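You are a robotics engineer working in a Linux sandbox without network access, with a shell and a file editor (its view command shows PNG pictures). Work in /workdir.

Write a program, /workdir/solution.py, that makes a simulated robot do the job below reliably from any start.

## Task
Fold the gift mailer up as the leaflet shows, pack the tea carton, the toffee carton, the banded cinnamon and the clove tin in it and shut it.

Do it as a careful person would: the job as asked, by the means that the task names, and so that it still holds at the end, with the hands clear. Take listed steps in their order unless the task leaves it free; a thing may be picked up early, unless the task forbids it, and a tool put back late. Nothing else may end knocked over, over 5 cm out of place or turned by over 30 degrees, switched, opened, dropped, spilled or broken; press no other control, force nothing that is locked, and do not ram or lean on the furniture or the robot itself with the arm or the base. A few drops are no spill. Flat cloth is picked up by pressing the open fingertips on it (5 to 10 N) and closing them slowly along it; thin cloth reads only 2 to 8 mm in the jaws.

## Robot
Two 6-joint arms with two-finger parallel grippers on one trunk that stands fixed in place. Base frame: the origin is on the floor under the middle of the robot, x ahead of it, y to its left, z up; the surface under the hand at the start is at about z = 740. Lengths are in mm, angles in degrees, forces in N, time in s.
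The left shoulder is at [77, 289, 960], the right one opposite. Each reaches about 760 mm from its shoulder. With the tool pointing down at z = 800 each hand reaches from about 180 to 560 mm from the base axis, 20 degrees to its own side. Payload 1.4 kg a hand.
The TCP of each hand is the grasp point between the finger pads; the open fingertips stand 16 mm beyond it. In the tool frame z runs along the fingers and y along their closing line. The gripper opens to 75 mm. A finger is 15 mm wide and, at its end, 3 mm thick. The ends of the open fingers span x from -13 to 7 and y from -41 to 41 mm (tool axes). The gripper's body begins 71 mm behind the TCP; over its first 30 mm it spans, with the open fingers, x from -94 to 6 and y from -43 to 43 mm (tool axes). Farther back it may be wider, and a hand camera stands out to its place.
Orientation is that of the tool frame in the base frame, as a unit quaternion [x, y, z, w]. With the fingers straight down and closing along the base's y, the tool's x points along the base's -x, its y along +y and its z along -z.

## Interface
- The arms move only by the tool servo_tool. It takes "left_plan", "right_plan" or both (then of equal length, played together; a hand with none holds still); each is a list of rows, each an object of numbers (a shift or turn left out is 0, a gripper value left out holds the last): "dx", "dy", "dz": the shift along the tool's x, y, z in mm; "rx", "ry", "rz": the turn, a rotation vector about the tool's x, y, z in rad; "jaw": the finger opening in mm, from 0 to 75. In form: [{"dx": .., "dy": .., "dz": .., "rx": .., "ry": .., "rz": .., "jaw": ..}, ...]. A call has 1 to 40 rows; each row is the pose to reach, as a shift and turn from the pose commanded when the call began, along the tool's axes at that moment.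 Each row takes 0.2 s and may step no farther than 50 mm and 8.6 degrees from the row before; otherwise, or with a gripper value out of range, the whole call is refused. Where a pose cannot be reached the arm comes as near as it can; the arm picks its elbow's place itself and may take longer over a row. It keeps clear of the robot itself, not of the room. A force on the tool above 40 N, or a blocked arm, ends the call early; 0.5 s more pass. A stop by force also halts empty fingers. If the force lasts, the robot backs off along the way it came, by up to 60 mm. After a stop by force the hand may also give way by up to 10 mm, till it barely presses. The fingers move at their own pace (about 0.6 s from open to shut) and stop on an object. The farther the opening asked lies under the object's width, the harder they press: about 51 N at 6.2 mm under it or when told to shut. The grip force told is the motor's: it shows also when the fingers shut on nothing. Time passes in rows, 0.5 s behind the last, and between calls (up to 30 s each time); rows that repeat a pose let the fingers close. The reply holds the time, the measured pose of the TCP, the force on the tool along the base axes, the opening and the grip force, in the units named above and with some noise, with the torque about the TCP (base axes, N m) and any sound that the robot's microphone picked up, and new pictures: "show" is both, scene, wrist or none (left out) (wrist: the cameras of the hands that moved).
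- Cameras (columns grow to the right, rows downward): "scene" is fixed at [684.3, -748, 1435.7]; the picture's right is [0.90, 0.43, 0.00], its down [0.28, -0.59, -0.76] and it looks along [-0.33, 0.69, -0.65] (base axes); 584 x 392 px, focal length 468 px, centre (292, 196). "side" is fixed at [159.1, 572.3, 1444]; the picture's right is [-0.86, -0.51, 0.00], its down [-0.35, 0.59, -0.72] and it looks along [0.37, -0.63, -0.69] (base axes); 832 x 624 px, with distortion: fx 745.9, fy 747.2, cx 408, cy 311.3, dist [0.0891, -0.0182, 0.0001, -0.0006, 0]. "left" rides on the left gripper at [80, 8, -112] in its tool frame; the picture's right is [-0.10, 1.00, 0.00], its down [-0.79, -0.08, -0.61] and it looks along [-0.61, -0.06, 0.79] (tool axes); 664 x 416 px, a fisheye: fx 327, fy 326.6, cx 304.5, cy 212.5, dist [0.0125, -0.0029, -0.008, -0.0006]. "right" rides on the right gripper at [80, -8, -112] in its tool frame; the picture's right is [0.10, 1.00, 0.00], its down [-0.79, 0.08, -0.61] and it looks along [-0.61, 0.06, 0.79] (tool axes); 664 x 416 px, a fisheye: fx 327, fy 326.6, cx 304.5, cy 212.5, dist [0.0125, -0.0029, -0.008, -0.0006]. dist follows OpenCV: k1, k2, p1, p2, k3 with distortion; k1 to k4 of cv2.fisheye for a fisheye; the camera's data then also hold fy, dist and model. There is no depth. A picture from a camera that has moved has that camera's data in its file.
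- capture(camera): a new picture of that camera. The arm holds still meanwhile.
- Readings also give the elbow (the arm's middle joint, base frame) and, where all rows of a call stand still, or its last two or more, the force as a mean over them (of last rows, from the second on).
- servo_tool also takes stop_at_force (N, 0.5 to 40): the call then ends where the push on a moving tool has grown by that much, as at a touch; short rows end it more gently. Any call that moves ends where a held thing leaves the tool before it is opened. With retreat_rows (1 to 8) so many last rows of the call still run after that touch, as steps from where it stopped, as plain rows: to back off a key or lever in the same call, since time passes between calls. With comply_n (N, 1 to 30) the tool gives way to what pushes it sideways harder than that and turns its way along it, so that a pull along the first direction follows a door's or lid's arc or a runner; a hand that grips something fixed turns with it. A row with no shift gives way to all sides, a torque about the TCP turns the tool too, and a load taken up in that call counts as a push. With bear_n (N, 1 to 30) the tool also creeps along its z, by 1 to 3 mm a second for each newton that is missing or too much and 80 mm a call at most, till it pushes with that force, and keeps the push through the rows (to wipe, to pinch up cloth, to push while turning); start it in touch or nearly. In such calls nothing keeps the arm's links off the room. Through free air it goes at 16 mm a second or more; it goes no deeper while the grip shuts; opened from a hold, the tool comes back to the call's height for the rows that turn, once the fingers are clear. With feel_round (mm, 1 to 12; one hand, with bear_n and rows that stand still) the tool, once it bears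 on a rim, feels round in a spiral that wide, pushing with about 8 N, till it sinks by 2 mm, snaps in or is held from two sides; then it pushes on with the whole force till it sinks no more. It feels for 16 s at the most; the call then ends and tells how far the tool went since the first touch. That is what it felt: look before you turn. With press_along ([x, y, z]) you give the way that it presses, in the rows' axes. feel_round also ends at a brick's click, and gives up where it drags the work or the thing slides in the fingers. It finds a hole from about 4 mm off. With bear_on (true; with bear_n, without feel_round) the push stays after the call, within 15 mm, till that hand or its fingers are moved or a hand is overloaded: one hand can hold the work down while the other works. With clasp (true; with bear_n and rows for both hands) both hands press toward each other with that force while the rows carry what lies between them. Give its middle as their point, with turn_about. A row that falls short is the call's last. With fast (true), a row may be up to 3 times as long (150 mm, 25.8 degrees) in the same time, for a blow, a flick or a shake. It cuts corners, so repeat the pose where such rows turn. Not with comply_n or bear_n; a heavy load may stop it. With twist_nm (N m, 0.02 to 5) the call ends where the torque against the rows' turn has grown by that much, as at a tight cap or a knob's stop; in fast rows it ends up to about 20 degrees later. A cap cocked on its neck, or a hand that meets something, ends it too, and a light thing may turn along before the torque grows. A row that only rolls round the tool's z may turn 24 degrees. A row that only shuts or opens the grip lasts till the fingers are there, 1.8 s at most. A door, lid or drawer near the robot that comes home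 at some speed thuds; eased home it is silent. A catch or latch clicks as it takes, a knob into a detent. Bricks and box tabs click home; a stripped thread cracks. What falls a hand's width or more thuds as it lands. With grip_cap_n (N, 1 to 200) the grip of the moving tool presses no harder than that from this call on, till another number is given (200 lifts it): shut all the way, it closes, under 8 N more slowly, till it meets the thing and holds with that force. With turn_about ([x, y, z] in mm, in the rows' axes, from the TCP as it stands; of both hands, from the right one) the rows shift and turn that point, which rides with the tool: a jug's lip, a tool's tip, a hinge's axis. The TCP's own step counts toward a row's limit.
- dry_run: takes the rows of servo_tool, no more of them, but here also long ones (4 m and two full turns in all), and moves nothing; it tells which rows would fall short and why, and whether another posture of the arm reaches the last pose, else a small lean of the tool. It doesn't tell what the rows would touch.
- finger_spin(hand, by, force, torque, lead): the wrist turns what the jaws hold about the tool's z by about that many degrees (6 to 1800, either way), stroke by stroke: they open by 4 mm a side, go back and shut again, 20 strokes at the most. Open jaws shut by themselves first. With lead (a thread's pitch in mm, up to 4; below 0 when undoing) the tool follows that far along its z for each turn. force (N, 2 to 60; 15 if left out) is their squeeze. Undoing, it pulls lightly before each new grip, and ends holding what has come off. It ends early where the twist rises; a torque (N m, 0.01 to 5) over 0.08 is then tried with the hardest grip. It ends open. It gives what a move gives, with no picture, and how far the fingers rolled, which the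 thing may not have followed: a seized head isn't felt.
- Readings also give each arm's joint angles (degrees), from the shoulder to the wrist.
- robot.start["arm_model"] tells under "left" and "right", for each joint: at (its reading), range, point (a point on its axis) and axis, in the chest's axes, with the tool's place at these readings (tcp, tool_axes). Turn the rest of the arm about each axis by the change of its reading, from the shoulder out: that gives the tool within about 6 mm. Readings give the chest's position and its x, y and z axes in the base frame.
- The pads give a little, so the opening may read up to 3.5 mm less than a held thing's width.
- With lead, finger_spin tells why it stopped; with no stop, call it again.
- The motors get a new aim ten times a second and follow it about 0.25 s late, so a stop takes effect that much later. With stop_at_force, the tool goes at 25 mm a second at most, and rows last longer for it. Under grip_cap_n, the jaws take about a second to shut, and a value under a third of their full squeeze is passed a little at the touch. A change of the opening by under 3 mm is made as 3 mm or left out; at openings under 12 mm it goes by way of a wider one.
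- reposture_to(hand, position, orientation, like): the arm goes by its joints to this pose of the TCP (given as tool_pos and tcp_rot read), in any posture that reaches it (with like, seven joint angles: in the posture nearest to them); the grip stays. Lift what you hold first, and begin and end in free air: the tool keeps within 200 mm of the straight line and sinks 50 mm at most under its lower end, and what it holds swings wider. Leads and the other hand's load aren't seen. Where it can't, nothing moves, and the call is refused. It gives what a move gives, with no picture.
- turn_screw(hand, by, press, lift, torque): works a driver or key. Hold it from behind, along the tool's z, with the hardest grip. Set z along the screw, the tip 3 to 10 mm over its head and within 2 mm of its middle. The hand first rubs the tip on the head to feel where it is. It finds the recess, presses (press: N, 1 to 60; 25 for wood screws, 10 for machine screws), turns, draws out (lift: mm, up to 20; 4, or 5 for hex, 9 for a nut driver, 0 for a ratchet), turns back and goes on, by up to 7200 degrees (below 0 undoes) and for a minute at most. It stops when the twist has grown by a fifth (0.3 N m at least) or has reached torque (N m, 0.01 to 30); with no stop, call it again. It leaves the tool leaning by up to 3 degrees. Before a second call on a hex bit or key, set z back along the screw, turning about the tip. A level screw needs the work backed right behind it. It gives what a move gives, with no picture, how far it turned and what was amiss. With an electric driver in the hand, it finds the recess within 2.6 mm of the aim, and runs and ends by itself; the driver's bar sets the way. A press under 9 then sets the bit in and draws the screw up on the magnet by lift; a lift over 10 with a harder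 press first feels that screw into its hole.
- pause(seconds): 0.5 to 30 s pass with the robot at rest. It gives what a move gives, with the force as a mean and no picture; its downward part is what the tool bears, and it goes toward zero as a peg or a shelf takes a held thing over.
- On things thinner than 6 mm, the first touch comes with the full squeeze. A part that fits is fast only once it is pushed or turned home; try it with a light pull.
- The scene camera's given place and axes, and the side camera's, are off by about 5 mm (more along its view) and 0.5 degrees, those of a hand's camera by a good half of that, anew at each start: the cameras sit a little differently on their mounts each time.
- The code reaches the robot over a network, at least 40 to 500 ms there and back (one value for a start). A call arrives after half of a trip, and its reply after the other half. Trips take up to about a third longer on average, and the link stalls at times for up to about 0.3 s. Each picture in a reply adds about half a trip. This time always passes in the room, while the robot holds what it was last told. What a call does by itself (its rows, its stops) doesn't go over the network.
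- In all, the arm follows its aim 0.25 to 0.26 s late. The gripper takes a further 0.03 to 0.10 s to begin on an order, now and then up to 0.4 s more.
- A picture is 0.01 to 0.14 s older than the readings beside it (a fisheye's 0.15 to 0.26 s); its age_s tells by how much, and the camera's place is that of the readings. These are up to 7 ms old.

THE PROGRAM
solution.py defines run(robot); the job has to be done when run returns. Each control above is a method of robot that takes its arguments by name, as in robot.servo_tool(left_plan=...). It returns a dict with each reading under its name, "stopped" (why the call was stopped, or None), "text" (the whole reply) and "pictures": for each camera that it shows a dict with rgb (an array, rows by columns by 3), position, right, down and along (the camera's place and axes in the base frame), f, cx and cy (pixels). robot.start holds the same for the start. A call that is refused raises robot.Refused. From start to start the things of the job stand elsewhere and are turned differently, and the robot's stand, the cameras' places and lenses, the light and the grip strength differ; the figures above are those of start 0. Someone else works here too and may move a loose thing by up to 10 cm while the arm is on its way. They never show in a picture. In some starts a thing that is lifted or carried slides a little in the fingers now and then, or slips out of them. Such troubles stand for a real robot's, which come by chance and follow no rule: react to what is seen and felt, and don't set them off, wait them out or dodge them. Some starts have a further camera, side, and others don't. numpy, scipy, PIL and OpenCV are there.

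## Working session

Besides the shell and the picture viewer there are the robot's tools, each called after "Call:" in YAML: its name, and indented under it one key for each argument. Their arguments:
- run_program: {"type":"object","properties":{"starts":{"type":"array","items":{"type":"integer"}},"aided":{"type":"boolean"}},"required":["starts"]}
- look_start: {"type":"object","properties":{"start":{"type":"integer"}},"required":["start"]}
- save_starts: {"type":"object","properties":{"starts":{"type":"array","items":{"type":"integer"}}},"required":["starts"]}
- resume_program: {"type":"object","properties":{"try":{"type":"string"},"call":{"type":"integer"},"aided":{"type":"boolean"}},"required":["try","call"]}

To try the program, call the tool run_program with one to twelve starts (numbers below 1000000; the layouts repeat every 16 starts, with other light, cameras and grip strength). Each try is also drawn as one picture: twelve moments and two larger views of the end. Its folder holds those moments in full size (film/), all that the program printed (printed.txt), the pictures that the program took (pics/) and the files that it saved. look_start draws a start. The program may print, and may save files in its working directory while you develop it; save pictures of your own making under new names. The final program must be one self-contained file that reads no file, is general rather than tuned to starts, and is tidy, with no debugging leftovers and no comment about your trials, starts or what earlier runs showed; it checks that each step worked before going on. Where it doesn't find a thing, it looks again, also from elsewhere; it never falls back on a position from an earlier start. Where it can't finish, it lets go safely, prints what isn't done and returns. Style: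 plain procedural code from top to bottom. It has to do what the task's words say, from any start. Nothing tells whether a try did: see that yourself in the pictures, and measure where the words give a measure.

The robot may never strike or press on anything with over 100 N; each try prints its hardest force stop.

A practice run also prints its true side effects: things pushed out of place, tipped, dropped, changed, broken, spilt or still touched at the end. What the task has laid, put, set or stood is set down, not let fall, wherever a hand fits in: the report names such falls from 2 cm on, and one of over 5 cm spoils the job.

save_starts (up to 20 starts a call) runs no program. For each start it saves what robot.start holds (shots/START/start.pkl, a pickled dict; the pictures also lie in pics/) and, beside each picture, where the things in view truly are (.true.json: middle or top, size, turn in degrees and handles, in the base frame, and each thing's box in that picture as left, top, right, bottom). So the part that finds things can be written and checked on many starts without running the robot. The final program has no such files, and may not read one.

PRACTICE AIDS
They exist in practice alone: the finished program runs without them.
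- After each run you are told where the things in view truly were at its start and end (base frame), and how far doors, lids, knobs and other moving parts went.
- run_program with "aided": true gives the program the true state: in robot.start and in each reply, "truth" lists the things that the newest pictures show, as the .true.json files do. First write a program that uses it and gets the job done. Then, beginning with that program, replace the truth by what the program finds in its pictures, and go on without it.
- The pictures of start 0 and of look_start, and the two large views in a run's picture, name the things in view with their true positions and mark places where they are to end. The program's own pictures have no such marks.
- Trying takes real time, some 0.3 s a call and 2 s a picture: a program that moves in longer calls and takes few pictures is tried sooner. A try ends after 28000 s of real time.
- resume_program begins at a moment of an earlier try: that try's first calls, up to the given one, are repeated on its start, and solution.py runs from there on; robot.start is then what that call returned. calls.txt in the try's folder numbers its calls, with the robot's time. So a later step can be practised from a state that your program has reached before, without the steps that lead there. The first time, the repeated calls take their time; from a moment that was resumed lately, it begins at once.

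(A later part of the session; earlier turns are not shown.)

```bash
cd /workdir && cat parts/25_find* parts/30_move*
```

```text
# ----------------------------------------------------------------- finding
# A good's pose is the middle of its foot and the turn of its length: x, y, z, degrees.

GOODS = {"tea carton": (75, 45, 20), "toffee carton": (70, 42, 18),
         "banded cinnamon": (90, 28, 19), "clove tin": (48, 48, 19)}
TRUNK = 130
CELL = 4
GRID = np.stack(np.meshgrid(np.arange(0, 1000, CELL), np.arange(-800, 800, CELL), [0],
                            indexing="ij"), axis=-1)[:, :, 0].astype(float)
room = {}


def from_above(view, height):
    """What a view shows at each cell of a level plane; grey where it shows nothing."""
    camera = true_camera(view, belief["values"])
    points = GRID + (TABLE + height) * Z
    kinds = read(view["kind"] + 1, project(view, camera, points), 0) - 1
    ahead = unit(points - camera[0]) @ camera[1][:, 2] > (0.3 if view["name"] in SIDE else 0.65)
    return np.where(ahead & (kinds >= 0), kinds, KIND["grey"])


def around(chart, near, far):
    """The mean of a chart over a ring round each cell."""
    cells = np.arange(-(far // CELL), far // CELL + 1) * CELL
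    radius = np.hypot(*np.meshgrid(cells, cells))
    ring = np.float32((radius >= near) & (radius <= far))
    return cv2.filter2D(np.float32(chart), -1, ring / ring.sum(), borderType=cv2.BORDER_CONSTANT)


def corners(name, pose):
    length, width, height = GOODS[name]
    angles = np.radians(np.arange(45, 405, 22.5 if length == width else 90))
    ring = np.c_[np.cos(angles), np.sin(angles), 0 * angles]
    foot = ring / ring.max() * (length / 2, width / 2, 0) @ turn(Z, pose[3]).T + pose[:3]
    return np.r_[foot, foot + height * Z]


def fit_good(view, name, pose):
    """The pose near a guess where a good's outline best covers its colour, and how well."""
    camera = true_camera(view, belief["values"])
    own = np.uint8(view["kind"] == KIND[name])
    ground = (view["kind"] == KIND["table"]) | cv2.erode(view["card"], np.ones((5, 5)))

    def shares(pose):
        hull = cv2.convexHull(np.int32(project(view, camera, corners(name, pose)) * 16))
        mask = cv2.fillConvexPoly(np.zeros_like(own), hull, 1, shift=4)
        return np.array([cv2.countNonZero(mask & own), cv2.countNonZero(mask & ground),
                         cv2.contourArea(hull) / 256 + 1])

    for size in (8, 8, 4, 2, 1, 1):
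        for way in np.array([(0, 0, 0, 3), (1, 0, 0, 0), (0, 1, 0, 0)]):
            trials = pose + np.outer((0, 1, -1, 2, -2, 3, -3, 4, -4), way * size / 2 * (1, 1, 1, 1.8))
            pose = max(trials, key=lambda trial: shares(trial) @ (1, -1, 0))
    own, ground, area = shares(pose)
    return pose, (own - ground / 2) / area


def find_good(views, name, floor=0, near=None, within=140):
    """Search views for a good that lies on the table or on card; None if it isn't seen."""
    scores = []
    for view in views:
        kinds = from_above(view, floor + 15)
        own = kinds == KIND[name]
        score = around(own, 0, 36) * (around(kinds <= KIND["card"], 56, 76) - 2 * around(own, 56, 76))
        if near is not None:
            score *= np.linalg.norm((GRID - near)[..., :2], axis=2) < within
        scores.append(score)
    total = np.sum(scores, axis=0) * (room["table"] > -10)
    cell = np.unravel_index(total.argmax(), total.shape)
    guess = np.r_[GRID[cell][:2], TABLE + floor, 0]
    pose, quality = max((fit_good(view, name, guess) for view, score in zip(views, scores)
                         if score[cell] > 0.02), key=lambda fit: fit[1], default=(None, 0))
    return pose if quality > 0.22 else None


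def find_blank(views):
    """Search views for the flat blank, at all turns; its place and how well it fits."""
    kinds = np.array([from_above(view, CARD) for view in views])
    card, table = (kinds == KIND["card"]).sum(axis=0), (kinds == KIND["table"]).sum(axis=0)
    chart = np.float32((card - table) / np.maximum(card + table, 1))
    cells = np.arange(-80, 81) * CELL
    spots = np.stack(np.meshgrid(cells, cells, [0], indexing="ij"), axis=-1)[:, :, 0]
    fits = []
    for yaw in range(-180, 180, 4):
        inside = np.float32(panel_at(spots @ turn(Z, yaw)) >= 0)
        shape = 2 * inside - cv2.dilate(inside, np.ones((15, 15)))
        score = cv2.filter2D(chart, -1, shape / np.abs(shape).sum(), borderType=cv2.BORDER_CONSTANT)
        fits.append((score.max(), *GRID.reshape(-1, 3)[score.argmax(), :2], yaw))
    return max(fits)[1:], max(fits)[0]


def footprint(place):
    """The cells that the flat blank covers at a place."""
    return panel_at((GRID - (*place[:2], 0)) @ turn(Z, place[2])) >= 0


def map_table(views):
    """Chart the table top, and how far each cell is from what stands behind it or the trunk."""
    bare = np.any([from_above(view, 0) == KIND["table"] for view in views], axis=0)
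    pieces = label(binary_opening(bare | footprint(belief["values"][PLACE]), iterations=2))[0]
    top = np.uint8(pieces == np.bincount(pieces[pieces > 0]).argmax())
    top = cv2.morphologyEx(top, cv2.MORPH_CLOSE, np.ones((27, 27))) > 0
    ahead = GRID[..., 0]
    room["table"] = CELL * (distance_transform_edt(top) - distance_transform_edt(~top))
    room["clear"] = CELL * distance_transform_edt((top | (ahead < 500)) & (ahead > TRUNK))


def charted(chart, points):
    cells = np.clip((points[..., :2] - GRID[0, 0, :2]) / CELL, 0, np.array(chart.shape) - 1)
    return chart[np.int32(cells[..., 0]), np.int32(cells[..., 1])]


# ------------------------------------------------------------------ moving
# The joints are soft, so a push is made by commanding each joint as much
# beyond its place as its spring needs to give the torque.

STIFFNESS = np.radians([80, 80, 80, 10, 10, 10.0])
FRICTION = np.array([0.3, 0.85, 0.5, 0.55, 0.35, 0.45]) + BACKLASH
TIP = np.array([-1.5, 0, 16])
NO_FORCE = np.zeros(3)
sounds = set()


class Trouble(Exception):
    """A step could not be done as planned."""


def note_readings(reply):
    sounds.update(re.findall(r"\w+", " ".join(re.findall(r"heard:(.*)", reply["text"]))))
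    for hand, arm in arms.items():
        if hand + "_joint angles" in reply:
            arm["read"] = np.delete(np.array(reply[hand + "_joint angles"], float), 2)
        if hand + "_grip_width" in reply:
            arm["width"] = reply[hand + "_grip_width"]


def rest_where_read(hand):
    arm = arms[hand]
    arm.update(sent=arm["read"], planned=arm["read"], way=np.zeros(6), force=NO_FORCE,
               torque=np.zeros(6))


def aim(along, camera_side):
    """Tool axes with the fingers along one way and the hand's camera toward another."""
    z = unit(along)
    x = unit(camera_side - z * dot(camera_side, z))
    return np.c_[x, np.cross(z, x), z]


def where(hand, point=TIP, which="read"):
    """The place of a point of the tool, and the tool's axes."""
    arm = arms[hand]
    joints = arm[which] - (arm["way"] * BACKLASH if which == "read" else 0)
    position, rot = true_tool(hand, joints, belief["values"])[:2]
    return position + rot @ point, rot


def solve(hand, place, rot, point=TIP):
    """The joint readings that bring a point of the tool to a place, and the room left."""
    goal = position = place - rot @ point
    asked = rot
    for _ in range(3):
        got, got_rot = true_tool(hand, inverse(hand, position, asked)[0], belief["values"])[:2]
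        position, asked = position + goal - got, rot @ got_rot.T @ asked
    return inverse(hand, position, asked)


def reach(hand, place, rot, point=TIP):
    """The joints for a pose; at the end of the arm's range the fingers point a little outward."""
    axis = unit(np.cross(rot[:, 2], (place - forward(hand, JOINT_ZERO)[2][0]) * (1, 1, 0)))
    for pitch in range(0, 31, 2):
        joints, room = solve(hand, place, turn(axis, pitch) @ rot, point)
        if room > 3:
            return joints
    raise Trouble(f"the {hand} hand cannot reach {np.round(place)}")


def command(hand, joints, force=NO_FORCE, point=TIP):
    """What to send so that the arm rests at these joints and pushes with this force."""
    arm = arms[hand]
    position, rot, pivots, axes = forward(hand, joints)
    torque = np.cross(axes, position + rot @ point - pivots) @ force / 1000
    way = np.clip(arm["way"] + (joints - arm["planned"]) / 0.1, -1, 1)
    arm.update(planned=joints, way=way, force=force, torque=torque)
    return np.clip(joints + way * FRICTION + torque / STIFFNESS, JOINT_LOW + 0.5, JOINT_HIGH - 0.5)


def path(hand, *stops, point=TIP, step=25):
    """Commands for straight moves through stops of (place, axes) or (place, axes, force)."""
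    legs = []
    place, rot = where(hand, point, "planned")
    force = arms[hand]["force"]
    for stop in stops:
        goal, goal_rot, goal_force = (*stop, NO_FORCE)[:3]
        swing = Rotation.from_matrix(goal_rot @ rot.T).as_rotvec()
        count = 1 + int(max(np.linalg.norm(goal - place) / step, np.linalg.norm(swing) / 0.09,
                            np.linalg.norm(goal_force - force) / 2.5))
        for part in np.arange(1, count + 1) / count:
            joints = reach(hand, place + (goal - place) * part,
                           Rotation.from_rotvec(swing * part).as_matrix() @ rot, point)
            legs.append((joints, force + (goal_force - force) * part))
        place, rot, force = goal, goal_rot, goal_force
    return [command(hand, joints, force, point) for joints, force in legs]


def swing_path(hand, joints):
    """Commands that take the arm by its joints to another posture."""
    start = arms[hand]["planned"]
    count = 1 + int(np.abs(joints - start).max() / 6)
    return [command(hand, start + (joints - start) * part)
            for part in np.arange(1, count + 1) / count]


def gap(hand, start, end):
    """The shift and turn between two commands, along the tool's axes at the first."""
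    (a, a_rot), (b, b_rot) = forward(hand, start)[:2], forward(hand, end)[:2]
    return np.r_[a_rot.T @ (b - a), Rotation.from_matrix(a_rot.T @ b_rot).as_rotvec()]


def short_rows(plans):
    """The hands' commands side by side, with rows put in between where a step is too long."""
    rows = [{hand: arms[hand]["sent"] for hand in plans}]
    for number in range(max(len(plan) for plan in plans.values())):
        last = rows[-1]
        row = {hand: plan[min(number, len(plan) - 1)] for hand, plan in plans.items()}
        gaps = np.array([gap(hand, last[hand], row[hand]) for hand in plans])
        parts = 1 + int(max(np.linalg.norm(gaps[:, :3], axis=1).max() / 42,
                            np.linalg.norm(gaps[:, 3:], axis=1).max() / 0.135))
        rows += [{hand: last[hand] + (row[hand] - last[hand]) * (part + 1) / parts
                  for hand in plans} for part in range(parts)]
    return rows[1:]


def send(robot, plans, jaws=None, settle=1, patience=5, **options):
    """Play the hands' commands together.

    Card that yields between the fingers reads as a thing lost from them, and a light knock as
    a load. Any stop slackens both arms, so they take up their commands again, gently, as often
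    as patience allows; after a load, only once.
    """
    moving, rows = list(plans), short_rows(plans)
    rows += rows[-1:] * settle
    for hand, jaw in (jaws or {}).items():
        arms[hand]["jaw"] = jaw
    while rows:
        calls = {hand + "_plan": [
            dict(zip(("dx", "dy", "dz", "rx", "ry", "rz"),
                     gap(hand, arms[hand]["sent"], row[hand]).tolist()), jaw=float(arms[hand]["jaw"]))
            for row in rows[:40]] for hand in rows[0]}
        reply = robot.servo_tool(**calls, **options)
        note_readings(reply)
        stop = re.search(r"row (\d+) \((\w+) hand\)(.*left the tool)?", reply["stopped"] or "")
        cost = 1 if stop and (stop[3] or stop[2] not in moving) else 3
        if stop and patience >= cost:
            patience -= cost
            rest = rows[min(int(stop[1]), 40, len(rows)) - 1:]
            plans = {hand: [row.get(hand, arm["sent"]) for row in rest] for hand, arm in arms.items()}
            for hand, arm in arms.items():
                arm["sent"] = arm["read"]
                plans[hand][:1] = np.linspace(arm["read"], plans[hand][0], 6)[1:]
            rows = short_rows(plans)
        elif reply["stopped"] or "short" in reply["text"]:
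            for hand in arms if reply["stopped"] else rows[0]:
                rest_where_read(hand)
            raise Trouble(f"a move ended early ({reply['stopped'] or 'out of reach'})")
        else:
            for hand, joints in rows[:40][-1].items():
                arms[hand]["sent"] = joints
            rows = rows[40:]


def move(robot, hand, *stops, point=TIP, step=25, jaw=None, **options):
    jaws = None if jaw is None else {hand: jaw}
    send(robot, {hand: path(hand, *stops, point=point, step=step)}, jaws, **options)


def travel(robot, hand, place, rot, point=TIP, **options):
    """Go straight to a place, turning the tool the way that the wrist's range allows."""
    start, joints = where(hand, point, "planned")[0], arms[hand]["planned"]
    change = reach(hand, place, rot, point) - joints
    stops = [(start + (place - start) * part,
              true_tool(hand, joints + change * part, belief["values"])[1])
             for part in np.linspace(0, 1, 2 + int(np.abs(change).max() / 25))[1:]]
    move(robot, hand, *stops, point=point, step=35, **options)


def follow(robot, hand, stops, point=TIP, most=8):
    """Go through stops of (place, axes, force, opening), making up for each lag by more force."""
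    extra = NO_FORCE
    for place, rot, force, jaw in stops:
        move(robot, hand, (place, rot, force + extra), point=point, step=12, jaw=jaw)
        position, rot, pivots, axes = forward(hand, arms[hand]["read"])
        lever = np.cross(axes, position + rot @ point - pivots)
        give = lever.T @ (lever / STIFFNESS[:, None]) * np.radians(1) / 1000
        extra = extra + 0.7 * np.linalg.solve(give, place - where(hand, point)[0])
        extra *= min(1, most / np.linalg.norm(extra))


def set_jaws(robot, hand, jaw, cap=200):
    send(robot, {hand: [arms[hand]["sent"]] * 5}, {hand: jaw}, grip_cap_n=cap)
    return arms[hand]["width"]


def at(x, y, z):
    """A place in the mailer's axes, z counted from the table."""
    return np.r_[belief["values"][:2], TABLE] + toward(x, y, z)


def toward(x, y, z):
    return turn(Z, belief["values"][2]) @ (x, y, z)


def on(panel, point, angles=None):
    """Where a point of the flat blank is now, or would be with some creases at other angles."""
    values = belief["values"].copy()
    for crease, angle in (angles or {}).items():
        values[CREASE[crease]] = angle
    rots, shifts = panel_frames(values)
    return rots[NAMES.index(panel)] @ point + shifts[NAMES.index(panel)]


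def tool(along, camera_side):
    """Tool axes from two ways in the mailer's axes."""
    return aim(toward(*along), toward(*camera_side))


def fingertip(rot, way, jaw):
    """The tip, in the tool's axes, of the finger that stands farther along a way."""
    return TIP + Y * np.sign(rot[:, 1] @ way) * (jaw / 2 + 1.2)


def photograph(robot, name):
    reply = robot.capture(camera=name)
    note_readings(reply)
    return take_view(name, reply["pictures"][name])


def look(robot, *names, reaches=(12, 6, 4, 3, 3)):
    views = [photograph(robot, name) for name in names]
    for name in set(names) & set(SIDE):
        assume(PLAY[name], 0, JOINT_PLAY)
    fit_views(views, reaches)
    return views
```

```bash
cd /workdir && cat parts/35_goods* parts/40_arrange* parts/50_fold*
```

```text
# ---------------------------------------------------------- handling goods

GRIP = np.array([-4, 0, 8])
PITCH = 36


def holding(pitch=PITCH, roll=0):
    """The tool's axes in those of a good that it grips across its width."""
    return turn(X, roll) @ turn(Y, -pitch) @ TOOL_DOWN


def grip_at(pose, hold, lift=0):
    return pose[:3] + (15 + lift) * Z, turn(Z, pose[3]) @ hold


def leeway(hand, place, rot, point=TIP):
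    """How much room a pose leaves to the joints' limits, the trunk and the leaflet."""
    bulges = np.array([(90, 0, -122), (-85, 25, -85), (-85, -25, -85)])
    clear = charted(room["clear"], place + (bulges - point) @ rot.T).min()
    return min(inverse(hand, place - rot @ point, rot)[1], clear - 38)


def choose_grip(hand, name, pose, holds):
    """The good's pose, turned as its symmetry allows, and the first hold within reach."""
    poses = [pose + (0, 0, 0, spin) for spin in range(0, 360, 15 if name == "clove tin" else 180)]
    for hold in holds:
        rooms = [min(leeway(hand, *grip_at(turned, hold, lift), GRIP) for lift in (0, 80))
                 for turned in poses]
        if max(rooms) > 10:
            return poses[np.argmax(rooms)], hold
    return None


def take(robot, hand, name, holds):
    """Look at a good from close above and grip it; its pose and the hold, or None."""
    width = GOODS[name][1]
    for _ in range(3):
        grip = choose_grip(hand, name, room[name], holds)
        if grip is None:
            return None
        pose, hold = grip
        travel(robot, hand, *grip_at(pose, hold, 80), GRIP, jaw=75, settle=2)
        seen = find_good([photograph(robot, hand)], name, pose[2] - TABLE, pose[:3])
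        if seen is None:
            return None
        room[name] = seen
        say('seen',name,seen,T.get(name,{}).get('centre'),T.get(name,{}).get('yaw'))
        change = np.r_[seen[:3] - pose[:3], wrap(seen[3] - pose[3], 180) * (name != "clove tin")]
        if np.abs(change).max() > 20:
            continue
        pose = pose + change
        move(robot, hand, grip_at(pose, hold, 24), point=GRIP, step=18, jaw=min(width + 28, 75))
        move(robot, hand, grip_at(pose, hold), point=GRIP, step=5)
        if abs(set_jaws(robot, hand, 0, cap=10) - width) < 6:
            rep('held',hand,GRIP)
            return pose, hold
        rep('missed',hand,GRIP)
        set_jaws(robot, hand, 75)
        move(robot, hand, grip_at(pose, hold, 80), point=GRIP)
    return None


def set_down(robot, hand, name, pose, hold):
    move(robot, hand, grip_at(pose, hold, 16), point=GRIP, step=12, settle=2, patience=0)
    move(robot, hand, grip_at(pose, hold, -1), point=GRIP, step=5, settle=2, patience=0)
    set_jaws(robot, hand, GOODS[name][1] + 8)
    room[name] = pose
    move(robot, hand, grip_at(pose, hold, 25), point=GRIP, step=10, settle=0)


# ------------------------------------------------------------ making room

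CENTRE = np.array([45, 0, 0])
ANY_HOLD = [holding(pitch, roll) for roll in (0, 9, -9) for pitch in (PITCH, 20, 0, -20)]


def shoulder(hand):
    return np.array([60, 300 * SIDE[hand], TABLE])


def nearest_hand(place):
    return "left" if place[1] > -30 else "right"


def overview(robot, swing, pitch):
    """Pictures of the table from both hands, held high and swung outward by so many degrees."""
    for hand, side in SIDE.items():
        heading = turn(Z, swing * side)
        travel(robot, hand, shoulder(hand) + heading @ (250, 0, 250), heading @ holding(pitch),
               jaw=75, settle=3)
    return [photograph(robot, hand) for hand in SIDE]


def fixed_cameras(robot):
    return [name for name in robot.start["pictures"] if name not in SIDE]


def survey(robot):
    """Find the blank, learn the errors of cameras and arms from it, and chart the table."""
    close = overview(robot, -25, 25) + overview(robot, 10, 5)
    fixed = [photograph(robot, name) for name in fixed_cameras(robot)]
    for hand in SIDE:
        say('tips',fit_fingertips([view for view in close if view["name"] == hand]),belief['values'][MOUNT[hand]])
    place, match = find_blank(fixed + close)
    say('blank',place,match)
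    if match < 0.5:
        return None
    assume(PLACE, place, np.array([15, 15, 4]))
    fit_views(fixed)
    fit_views(close, (40, 30, 20, 12, 6, 4, 3, 3))
    map_table(fixed + close)
    return fixed + close


def search(robot, names, views=()):
    """Find goods on the table, looking from more and more places."""
    for pose in ((0, 15), (35, 15), (-35, 15), (10, 40), None):
        found = {name: find_good(views, name) for name in names if views}
        room.update({name: seen for name, seen in found.items() if seen is not None})
        names = [name for name in names if found.get(name) is None]
        if not names:
            return
        if pose:
            views = overview(robot, *pose) + [photograph(robot, "scene")]
    raise Trouble("not found: " + ", ".join(names))


def work_place():
    """Where the blank can lie straight before the robot, clear of the leaflet and the edge."""
    places = np.outer(np.arange(300, 440, 4.0), X)
    ahead = charted(room["clear"], places[:, None] + [(286, y, 0) for y in (-90, 0, 90)])
    behind = charted(room["table"], places[:, None] + [(-130, y, 0) for y in (-200, 200)])
    cost = (np.abs(places[:, 0] - 392) - 9 * np.minimum(ahead.min(axis=1) - np.interp(places[:, 0], (325, 350), (6, 20)), 0)
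            - 3 * np.minimum(behind.max(axis=1) - 8, 0) + 999 * (ahead.min(axis=1) == 0))
    return places[cost.argmin()]


def swept(goal):
    """How far each cell is from all that the blank, and later the hands, will pass over."""
    start = belief["values"][PLACE]
    shift = np.r_[(goal + CENTRE - at(*CENTRE))[:2], 0]
    passed = np.any([footprint(start + shift * part) for part in np.linspace(0, 1, 12)], axis=0)
    return CELL * distance_transform_edt(~passed & (np.abs(GRID[..., 1]) > 300))


def draw_near(robot, hand, name):
    """Slide a good that lies too far off for a grip toward the shoulder, by a finger on its top."""
    out = unit((room[name][:3] - shoulder(hand)) * (1, 1, 0))
    top = GOODS[name][2] * Z
    rots = [aim(out * slope - Z, np.cross(Z, out) * SIDE[hand]) for slope in (0.4, 0.6, 0.8, 1, 1.3)]
    rot = next((rot for rot in rots if leeway(hand, room[name][:3] + 20 * out + top, rot) > 10), rots[-1])
    travel(robot, hand, room[name][:3] - 15 * out + 90 * Z, rot, jaw=75, settle=2)
    seen = find_good([photograph(robot, hand)], name, near=room[name][:3])
    if seen is None:
        return
    place = seen[:3] + top - 4 * out
    others = np.array([room[other][:3] for other in GOODS if other != name])
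    length = np.clip(np.linalg.norm(place - shoulder(hand)) - 500, 40, 170)
    ends = [place - length * turn(Z, angle) @ out for angle in (0, 20, -20, 40, -40)]
    end = max(ends, key=lambda end: min(90, np.linalg.norm(
        np.linspace(place, end, 8)[2:, None] - others, axis=2).min()))
    hold_down(robot, hand, place, rot, 5, 0)
    pull = 2.5 * unit(end - place) - 5 * Z
    move(robot, hand, (place, rot, pull), (end, rot, pull), step=8, settle=2)
    room[name] = np.r_[where(hand)[0][:2], TABLE, seen[3]]
    lift_off(robot, hand, 70)


def set_aside(robot, hand, name, distance):
    """Carry a good, low over the table, to a free spot beside the work."""
    free = ((distance > 80) & (room["table"] > 55) & (GRID[..., 0] > 348)
            & (np.linalg.norm((GRID - shoulder(hand))[..., :2], axis=2) < 470))
    for other in set(GOODS) - {name}:
        free &= np.linalg.norm((GRID - room[other][:3])[..., :2], axis=2) > 115
    if not free.any():
        raise Trouble(f"there is no free spot for the {name}")
    spot = min(GRID[free], key=lambda spot: np.linalg.norm(spot - room[name][:3]))
    grip = take(robot, hand, name, ANY_HOLD)
    if grip is None:
        return False
    goal, hold = np.r_[spot[:2], TABLE, 0], grip[1]
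    move(robot, hand, grip_at(*grip, 35), point=GRIP, step=12, settle=0, patience=0)
    travel(robot, hand, *grip_at(goal, hold, 35), GRIP, settle=0, patience=0)
    set_down(robot, hand, name, goal, hold)
    move(robot, hand, grip_at(goal, hold, 90), point=GRIP, settle=0)
    return True


def make_ready(robot, name, distance):
    """See to it that a good lies out of the way, where it can be gripped for packing."""
    for _ in range(6):
        pose = room[name]
        hand = nearest_hand(pose)
        if (charted(distance, corners(name, pose)).min() > 35
                and choose_grip(hand, name, pose, [holding()])):
            return
        try:
            if choose_grip(hand, name, pose, ANY_HOLD) is None:
                draw_near(robot, hand, name)
            elif set_aside(robot, hand, name, distance):
                return
            else:
                search(robot, [name])
        except Trouble as trouble:
            recover(robot, trouble)
            search(robot, [name])
    raise Trouble(f"the {name} could not be set ready")


def recover(robot, trouble):
    """After a move that went wrong, let go and take both hands up and out."""
    print("trouble:", trouble)
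    say('RECOVER',trouble)
    for hand in SIDE:
        rest_where_read(hand)
    for hand, side in SIDE.items():
        place, rot = where(hand)
        with suppress(Trouble):
            set_jaws(robot, hand, min(arms[hand]["width"] + 20, 75))
        with suppress(Trouble):
            if place[2] < TABLE + 150:
                move(robot, hand, (place - 60 * rot[:, 2] * (rot[0, 2] < 0, 1, 1) + 40 * Z, rot), step=12)
        with suppress(Trouble):
            travel(robot, hand, np.array([350, 260 * side, TABLE + 240]), holding(10))


def still_there(robot, hand):
    """Look from above whether the mailer is where it was last seen."""
    before = at(0, 0, 0)
    doubt(PLACE, (3, 3, 1))
    return misfit(look(robot, hand)) < 0.08 and np.linalg.norm(at(0, 0, 0) - before) < 15


def drag_blank(robot, shift):
    """Press two fingertips on the blank and slide it as far as one hand can, up to a shift."""
    shifts = np.linspace(0 * shift, 1.15 * shift, 12)

    def stroke(hand, spot, spin):
        rot = turn(Z, spin) @ TOOL_DOWN
        good = [leeway(hand, place, rot) > 14 and charted(room["table"], place) > 45
                for place in at(*spot) + shifts]
        count = (good + [False]).index(False)
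        return count - np.linalg.norm(spot - CENTRE) / 40 - abs(spin) / 200, count, hand, spot, rot

    _, count, hand, spot, rot = max(
        (stroke(hand, np.array([x, y, CARD]), spin) for hand in SIDE for spin in (0, -45, 45, -90, 90)
         for x in (-50, 0, 50, 120, 185) for y in (-45, 0, 45)), key=lambda plan: (plan[1] > 1, plan[0]))
    if count < 2:
        raise Trouble("the blank lies out of reach")
    travel(robot, hand, at(*spot) + 75 * Z, rot, jaw=75, settle=2)
    if still_there(robot, hand):
        place, pull = at(*spot), 12 * (0.5 * unit(shift) - Z)
        hold_down(robot, hand, place, rot, 12, 75)
        move(robot, hand, (place, rot, pull), (place + shifts[count - 1], rot, pull), step=11, settle=3)
        rep(('dragged',count,local(place + shifts[count - 1])),hand)
        lift_off(robot, hand, 100)


def swing_blank(robot, angle):
    """Pin the blank's middle with one hand, and push it round by an edge with the other."""
    hand = "left" if angle > 0 else "right"
    side, rot = SIDE[hand], turn(Z, -20 * SIDE[hand]) @ holding(20)
    along = np.cross(Z, EDGE_NORMAL)
    free = np.all([panel_at(EDGE_POINT + out * EDGE_NORMAL + aside * along) < 0
                   for out in (3, 20, 38) for aside in (-14, 0, 14)], axis=0)
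    solid = np.all([panel_at(EDGE_POINT - 4 * EDGE_NORMAL + aside * along) >= 0 for aside in (-14, 14)], 0)
    levers = side * np.cross(EDGE_NORMAL, EDGE_POINT - CENTRE)[:, 2]
    square = levers > np.maximum(75, 0.8 * np.linalg.norm(EDGE_POINT - CENTRE, axis=1))
    flat = panel_frames(belief["values"])[0][EDGE_PANEL, 2, 2] > 0.995

    def round_to(spot, degrees):
        return at(*CENTRE + turn(Z, side * degrees) @ (spot - CENTRE))

    def stroke(edge):
        spot, reached = EDGE_POINT[edge] + 5 * EDGE_NORMAL[edge], -99
        for degrees in np.arange(-8, abs(angle) + 4, 4):
            place = round_to(spot, degrees)
            joints = max(leeway(hand, place, turn(Z, -20 * side) @ holding(pitch)) for pitch in (20, 36))
            if side * place[1] < 50 or place[0] < 335 or joints < 8 or charted(room["table"], place) < 20:
                break
            reached = min(degrees, abs(angle))
        return reached + levers[edge] / 20, reached, spot, spot + 17 * EDGE_NORMAL[edge]

    _, reached, spot, start = max((stroke(edge) for edge in np.flatnonzero(free & solid & square & flat)[::2]),
                                  key=lambda plan: plan[0])
    if reached <= 0:
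        raise Trouble("no edge of the blank can be pushed")
    pin = aim(np.array([0.4, 0.6 * side, -1]), -X)
    travel(robot, OTHER[hand], at(*CENTRE) + 80 * Z, pin, jaw=75, settle=2)
    if not still_there(robot, OTHER[hand]):
        return
    hold_down(robot, OTHER[hand], at(*CENTRE + CARD * Z), pin, 6, 0)
    travel(robot, hand, at(*start) + 60 * Z, rot, jaw=0)
    hold_down(robot, hand, at(*start) + 2 * Z, rot, 5, 0)

    def stop(degrees):
        place = round_to(spot, degrees) + 2 * Z
        return place, rot, 2 * unit(round_to(spot, degrees + 1) + 2 * Z - place) - 5 * Z

    sent = reached - 2
    move(robot, hand, *[stop(degrees) for degrees in steps(-2, sent, 3)], step=12, settle=2)
    for _ in range(4):
        have, want = (unit(place - at(*CENTRE)) for place in (where(hand)[0], stop(reached)[0]))
        short = side * np.degrees(np.cross(have, want)[2])
        rep(('swing',hand,spot,round(reached),round(short,1)),hand)
        if short < 1:
            break
        sent += min(0.8 * short, 5)
        move(robot, hand, stop(sent), step=5, settle=2)
    place = stop(reached - short - 3)[0]
    move(robot, hand, (place, rot), (place + 80 * Z, rot), step=20)
    lift_off(robot, OTHER[hand], 80)


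def lay_blank(robot, goal):
    """Slide and turn the blank till it lies straight at the work place."""
    for _ in range(12):
        shift = (goal + CENTRE - at(*CENTRE)) * (1, 1, 0)
        angle = -wrap(belief["values"][2])
        try:
            if np.linalg.norm(shift / (10, 18, 1)) > 1 + (abs(angle) > 3) * (shift[0] > -10):
                drag_blank(robot, shift)
            elif abs(angle) > 3:
                swing_blank(robot, angle)
            else:
                return
        except Trouble as trouble:
            recover(robot, trouble)
        views = overview(robot, -25, 25) + [photograph(robot, "scene")]
        assume(PLACE, find_blank(views)[0], np.array([8, 8, 3]))
        fit_views(views)
    raise Trouble("the blank could not be laid straight")


# ----------------------------------------------------------------- folding

DWELL = 10


def hold_down(robot, hand, place, rot, force, jaw):
    move(robot, hand, (place + 60 * Z, rot), (place + 15 * Z, rot), jaw=jaw, step=30)
    move(robot, hand, (place, rot), (place, rot, -force * Z), step=5.5)


def lift_off(robot, hand, height=60, jaw=None):
    place, rot = where(hand, which="planned")
    move(robot, hand, (place, rot), (place + height * Z, rot), jaw=jaw)


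def peel(robot, hand, panel, edge, rot, angle, squeeze, bear, gap=5, share=0.15):
    """Raise a flat panel: one finger bears behind its crease, the other rolls its edge up."""
    out = toward(*PANELS[panel][1])
    hinge = np.cross(out, Z)
    rot = turn(hinge, -2) @ rot
    move(robot, hand, (on(panel, edge) - (37.5 - gap) * out + 25 * Z, rot), jaw=75, step=35, settle=2)
    look(robot, hand)
    place = on(panel, edge) - (37.5 - gap) * out
    move(robot, hand, (place, rot), (place, rot, -12 * Z), step=10)
    dbg(robot,hand,'12N',out)
    point = fingertip(rot, -out, 75 * (1 - 2 * share))
    place, rot = where(hand, point)
    press = -bear * Z
    move(robot, hand, (place, rot, press), (place, turn(hinge, -1) @ rot, press), point=point)
    dbg(robot,hand,'bear',out)
    width = set_jaws(robot, hand, 50, cap=squeeze)
    dbg(robot,hand,'shut',out)
    point = fingertip(rot, -out, width)
    place, rot = where(hand, point)
    stops = [(place, turn(hinge, part) @ rot, press) for part in np.linspace(0, angle, 16)]
    move(robot, hand, *stops, point=point)
    dbg(robot,hand,'rolled',out)
    say('peel',width,arms[hand]['width'])
    place, rot = stops[-1][:2]
    set_jaws(robot, hand, 75)
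    move(robot, hand, (place, rot), (place + 15 * Z + 5 * out, rot),
         (place + 70 * Z, turn(hinge, -angle) @ rot), point=point)


def against(crease, panel, spot, angle, rot, moment):
    """A stop that holds a crease at an angle by a spot of a panel, against a moment in N mm."""
    place = on(panel, spot, {crease: angle})
    way = on(panel, spot, {crease: angle + 1}) - place
    return place, rot, way * np.radians(moment) / dot(way, way)


def steps(first, last, step=9):
    return np.linspace(first, last, 2 + int(abs(last - first) / step))


def pinch(robot, hand, cap):
    """Shut the fingers on card."""
    if not 1 < set_jaws(robot, hand, 0, cap) < 9:
        raise Trouble(f"the {hand} fingers missed the card")


def fold_front(robot):
    """Grip the front wall, tip the base up by it to crease the back wall, then overfold it."""
    hold_down(robot, "left", at(83, 60, CARD), tool((-0.05, -0.4, -1), (0, 1, 0)), 14, 0)

    def grip(angle, tip=0):
        hinge, axis = at(56.5, 0, CARD / 2), toward(0, 1, 0)
        place = on("front", (-91, -40, 0), {"front": angle})
        return (hinge + turn(axis, tip) @ (place - hinge),
                turn(axis, angle + tip - 90) @ tool((0, 0.8, -1), (0, -1, 0)))

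    def scoop(angle):
        place, _, force = against("front", "front", (-119.2, -40, -CARD / 2), angle, rot,
                                  np.interp(angle, (12, 45), (60, 250)))
        return place, rot, force + np.interp(angle, (25, 65), (3.5, 0)) * unit(at(-56.5, -40, 0) - place)

    rot, start = grip(82)[1], min(folded("front"), 60)
    pad, place = fingertip(rot, toward(-1, 0, 0), 72.6) - 8 * Z, scoop(start)[0]
    move(robot, "right", (place + toward(-12, -20, 75), rot), (place + toward(-12, 0, 0), rot),
         point=pad, jaw=75, step=18)
    peek(robot,'right','behind')
    move(robot, "right", (place, rot), *[scoop(angle) for angle in steps(start, 66, 5)], point=pad)
    peek(robot,'right','scooped')
    move(robot, "right", grip(82), jaw=25, step=6, grip_cap_n=30)
    pinch(robot, "right", 30)
    peek(robot,'right','pinched')
    tips = [grip(82 - 0.74 * tip, tip) for tip in np.linspace(0, 75, 11)]
    move(robot, "right", *tips, *tips[:4:-1])
    lift_off(robot, "left", 130)
    move(robot, "right", *tips[4::-1])
    hold_down(robot, "left", at(36, 60, CARD), tool((0.03, -0.55, -1), (0, 1, 0)), 17, 0)
    doubt(PLACE, (8, 8, 3))
    assume(CREASE["front"], 79, 5)
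    assume(CREASE["back"], 23, 6)
    look(robot, "left", "right")
    move(robot, "right", *[(*grip(angle), -3 * Z) for angle in steps(82, 128, 7)], grip(128))
    rot = grip(128)[1]
    set_jaws(robot, "right", 20)
    point = fingertip(rot, toward(-1, 0, 0), 20)

    def stop(angle, moment):
        return against("front", "front", (-103, -40, -3), angle, rot, moment)

    place = stop(146, 0)[0]
    move(robot, "right", stop(126, 240), stop(136, 280), (place, rot, toward(3, 0, -8)),
         (place, rot, toward(5.5, 0, -18)), point=point, step=5)
    robot.pause(seconds=DWELL)
    peek(robot,'right','front max')
    move(robot, "right", *[stop(angle, 0) for angle in steps(142, 125)], point=point, step=12)
    stops = [(stop(angle, 0)[0], grip(angle)[1]) for angle in steps(120, 80)]
    move(robot, "right", *stops, point=point, jaw=35)
    lift_off(robot, "right", 70)
    lift_off(robot, "left", 90)


def between(value, table):
    """Read off a table of {value: point} by straight lines."""
    return np.array([np.interp(value, list(table), column) for column in zip(*table.values())])


def fold_back(robot):
    """Sweep the lid up from behind: first with the base held, then on with a side wall held."""
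    def stop(angle, moment):
        along = between(angle, {20: (0.5, 0.75, -0.45), 45: (0.25, 0.88, -0.4),
                                75: (-0.1, 0.95, -0.28), 100: (-0.2, 0.85, -0.45),
                                135: (0, 0.75, -0.65)})
        spot = between(angle, {20: (250, -88, -7), 70: (242, -85, -7), 85: (205, -85, -9),
                               110: (136, -85, -13), 146: (131, -85, -15)})
        return against("back", "back", spot, angle, tool(along, (-1, 0, 0)), moment)

    hold_down(robot, "left", at(30, 60, CARD), tool((0.03, -0.55, -1), (0, 1, 0)), 17, 0)
    point, start = TIP - 27 * Z, min(folded("back") - 4, 65)
    place, rot, _ = stop(start, 0)
    move(robot, "right", (at(30, -200, 130), rot), (place - 60 * rot[:, 2] + toward(-20, -30, 15), rot),
         (place - 45 * rot[:, 2], rot), (place, rot), point=point, jaw=0)
    move(robot, "right", *[stop(angle, 220) for angle in steps(start, 70)], point=point, step=15)
    robot.pause(seconds=3)
    move(robot, "right", *[stop(angle, 0) for angle in steps(65, 30)], point=point)
    lift_off(robot, "left", 90)
    hold_down(robot, "left", at(0, 205, CARD), tool((0, -0.7, -1), (0, 1, 0)), 20, 75)
    move(robot, "right", *[stop(angle, 220) for angle in steps(30, 105, 5)], point=point, step=15)
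    place, rot, _ = stop(146, 0)
    move(robot, "right", *[stop(angle, 220) for angle in steps(105, 146, 3)],
         (place, rot, toward(-4.5, 0, -13.5)), point=point, step=15)
    robot.pause(seconds=DWELL)
    peek(robot, "scene",'back max')
    place, rot, _ = stop(72, 0)
    move(robot, "right", *[stop(angle, 0) for angle in steps(142, 72, 6)],
         (place + toward(-10, -70, 10), stop(30, 0)[1]), point=point)
    lift_off(robot, "left")


def front_hold(hand):
    side = SIDE[hand]
    return at(-56.5, 48 * side, 44), tool((0, -side, -1), (0, side, 0))


def hold_front(robot, hand, bear=13):
    """Grip the front wall, set it upright and bear down on it."""
    side, (place, rot) = SIDE[hand], front_hold(hand)
    wall = on("front", (-101, 48 * side, 0))
    move(robot, hand, (wall + toward(0, 60 * side, 85), rot), jaw=45, step=35)
    move(robot, hand, (wall, rot), step=20, settle=2)
    pinch(robot, hand, 35)
    move(robot, hand, (place, rot), settle=2)
    move(robot, hand, (place, rot, -bear * Z))
    assume(CREASE["front"], 90, 2)
    glance(robot, OTHER[hand])


def glance(robot, hand):
    """Make sure from one hand that the mailer is still where it was."""
    before = at(0, 0, 0)
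    doubt(PLACE, (4, 4, 2))
    if misfit(look(robot, hand)) > 0.05 or np.linalg.norm(at(0, 0, 0) - before) > 22:
        raise Trouble("the mailer has moved")


def let_go(robot, hand, jaw, back=80):
    """Take the push off, open the fingers and draw them back."""
    place, rot = where(hand)
    move(robot, hand, (place, rot), settle=2)
    set_jaws(robot, hand, jaw)
    move(robot, hand, (place + 10 * Z - back * rot[:, 2], rot))


def stand_by(robot, *hands):
    """Take hands out to their own sides, where their cameras see the whole mailer."""
    plans = {hand: path(hand, (at(-30, 205 * SIDE[hand], 215),
                               tool((0.15, -0.75 * SIDE[hand], -0.65), (-1, 0, 0))), step=35)
             for hand in hands}
    send(robot, plans, dict.fromkeys(hands, 75), settle=3)


def ear_tool(hand, wall, angle):
    poses = {"front": {0: (0.45, -0.58, -0.8, -0.3, 1, 0), 90: (0.15, -0.7, -0.7, -0.25, 1, 0),
                       150: (0.05, -0.65, -0.72, -0.15, 1, 0)},
             "back": {10: (-0.1, -0.75, -0.65, -1, 0, 0), 50: (0.3, -0.72, -0.65, -1, 0, 0),
                      90: (0.8, -0.65, -0.65, -1, 0, 0), 150: (1, -0.6, -0.68, -1, 0, 0)}}[wall]
    return tool(*between(angle, poses).reshape(2, 3) * (1, SIDE[hand], 1))


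def fold_ear(robot, hand, wall):
    """Push an ear round, low down so that its wall stays put, and hold it there to set."""
    side, ear, end = SIDE[hand], f"{hand} {wall} ear", 1 if wall == "back" else -1

    def stop(angle, moment):
        return against(ear, ear, (79 * end, 136 * side, -5), angle, ear_tool(hand, wall, angle),
                       moment)

    start = folded(ear)
    place, rot, _ = stop(start - 32, 0)
    move(robot, hand, (place + toward(0, 75 * side, 75), rot),
         (place + toward(0, 20 * side, 15), rot), jaw=0, step=35)
    move(robot, hand, (place, rot), *[stop(angle, 65) for angle in steps(start, 152, 8)], step=10)
    robot.pause(seconds=DWELL)

    rot = stop(120, 0)[1]
    stops = [(stop(angle, 0)[0], rot) for angle in steps(135, 80, 15)]
    move(robot, hand, *stops, (stops[-1][0] + toward(-10, 65 * side, 60), rot))


def stand_lid_up(robot, hand):
    """Push the back wall upright by the tuck flap; its crease's friction then keeps it there."""
    side = SIDE[hand]
    rot = tool((0.15, -0.8 * side, -0.6), (-1, 0, 0))

    def stop(angle, moment):
        return against("back", "back", (262, 68 * side, -9), angle, rot, moment)

    start = folded("back") - 7
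    place = stop(start, 0)[0]
    move(robot, hand, (at(20, 175 * side, 250), rot), (place - 75 * rot[:, 2], rot), (place, rot),
         jaw=0, step=35)
    move(robot, hand, *[stop(angle, 90) for angle in steps(start, 93, 3)], step=12)
    place = stop(83, 0)[0]
    move(robot, hand, (place, rot), (place - 75 * rot[:, 2], rot), (at(0, 175 * side, 250), rot))


def side_tool(hand, lean, pitch=0.55):
    """Fingers that close across a side wall, leaning out from the mailer by so many degrees."""
    return turn(toward(SIDE[hand], 0, 0), -lean) @ tool((pitch, 0, -1), (-1, 0, 0))


def roll_side(robot, hand):
    """Lift a side upright and roll its end over the ears.

    The upper finger draws away from the creases as it pushes, so that both of them bend.
    """
    side, corner = SIDE[hand], np.array([4, 0, 16])

    def stop(outer, top, inner, lever, force, lean=55, jaw=56):
        angles = {f"{hand} outer": outer, f"{hand} top": top, f"{hand} inner": inner}
        place = on(f"{hand} inner", (0, (173 + lever) * side, -2), angles)
        way, rot = np.radians(outer + top + inner + 65), side_tool(hand, lean)
        return (place + rot[:, 1] * np.sign(rot[:, 1] @ toward(0, side, 0)) * jaw / 2, rot,
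                force * toward(0, side * np.cos(way), np.sin(way)), jaw)

    rot = side_tool(hand, 55)
    move(robot, hand, (at(0, 255 * side, 90), rot), (at(0, 250 * side, 22), rot), point=corner,
         jaw=0, step=35)
    lifts = [stop(outer, 4, 31, 40 - 0.38 * outer, 1, jaw=0)[:3] for outer in steps(0, 58, 15)]
    move(robot, hand, (at(0, 245 * side, 5), rot), (at(0, 215 * side, 5), rot), *lifts,
         point=corner, step=10)
    for jaw in (20, 40, 56):
        move(robot, hand, stop(58, 4, 31, 17, 0.6, jaw=jaw)[:3], point=corner, jaw=jaw, settle=0)
    follow(robot, hand, [
        stop(75, 4, 33, 16, 1.2), stop(90, 6, 38, 16, 2.5), stop(90, 12, 48, 18, 4, 52),
        stop(90, 25, 50, 21, 4, 45), stop(90, 42, 50, 24, 3.7, 36), stop(90, 60, 50, 28, 3.3, 25),
        stop(88, 76, 50, 33, 3, 12), stop(86, 84, 54, 40, 2.7, 3, 50)], corner)
    move(robot, hand, (at(5, 85 * side, 20), side_tool(hand, 0), -2 * Z), point=corner, jaw=38)


def seat_tabs(robot, hand):
    """Squeeze a rolled side shut, and press its tabs into their slots with the palm."""
    side, palm, rot = SIDE[hand], np.array([5, 0, -71]), side_tool(hand, 0, 1.1)
    place, inward = at(-32, 99 * side, 71), toward(0, -side, 0)
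    move(robot, hand, (place + 12 * inward, rot, -Z), point=palm, jaw=33, step=12)
    sounds.clear()
    for force in (14, 18, 22):
        move(robot, hand, (place, rot, inward), point=palm, jaw=0, grip_cap_n=21 + force, settle=7)
        move(robot, hand, (place, rot, inward - force * Z), point=palm)
        set_jaws(robot, hand, 9)
        set_jaws(robot, hand, 14)
        if "click" in sounds:
            break
    move(robot, hand, (place, rot), (place + 30 * Z, side_tool(hand, 0)), point=palm, jaw=25)
    return "click" in sounds
```

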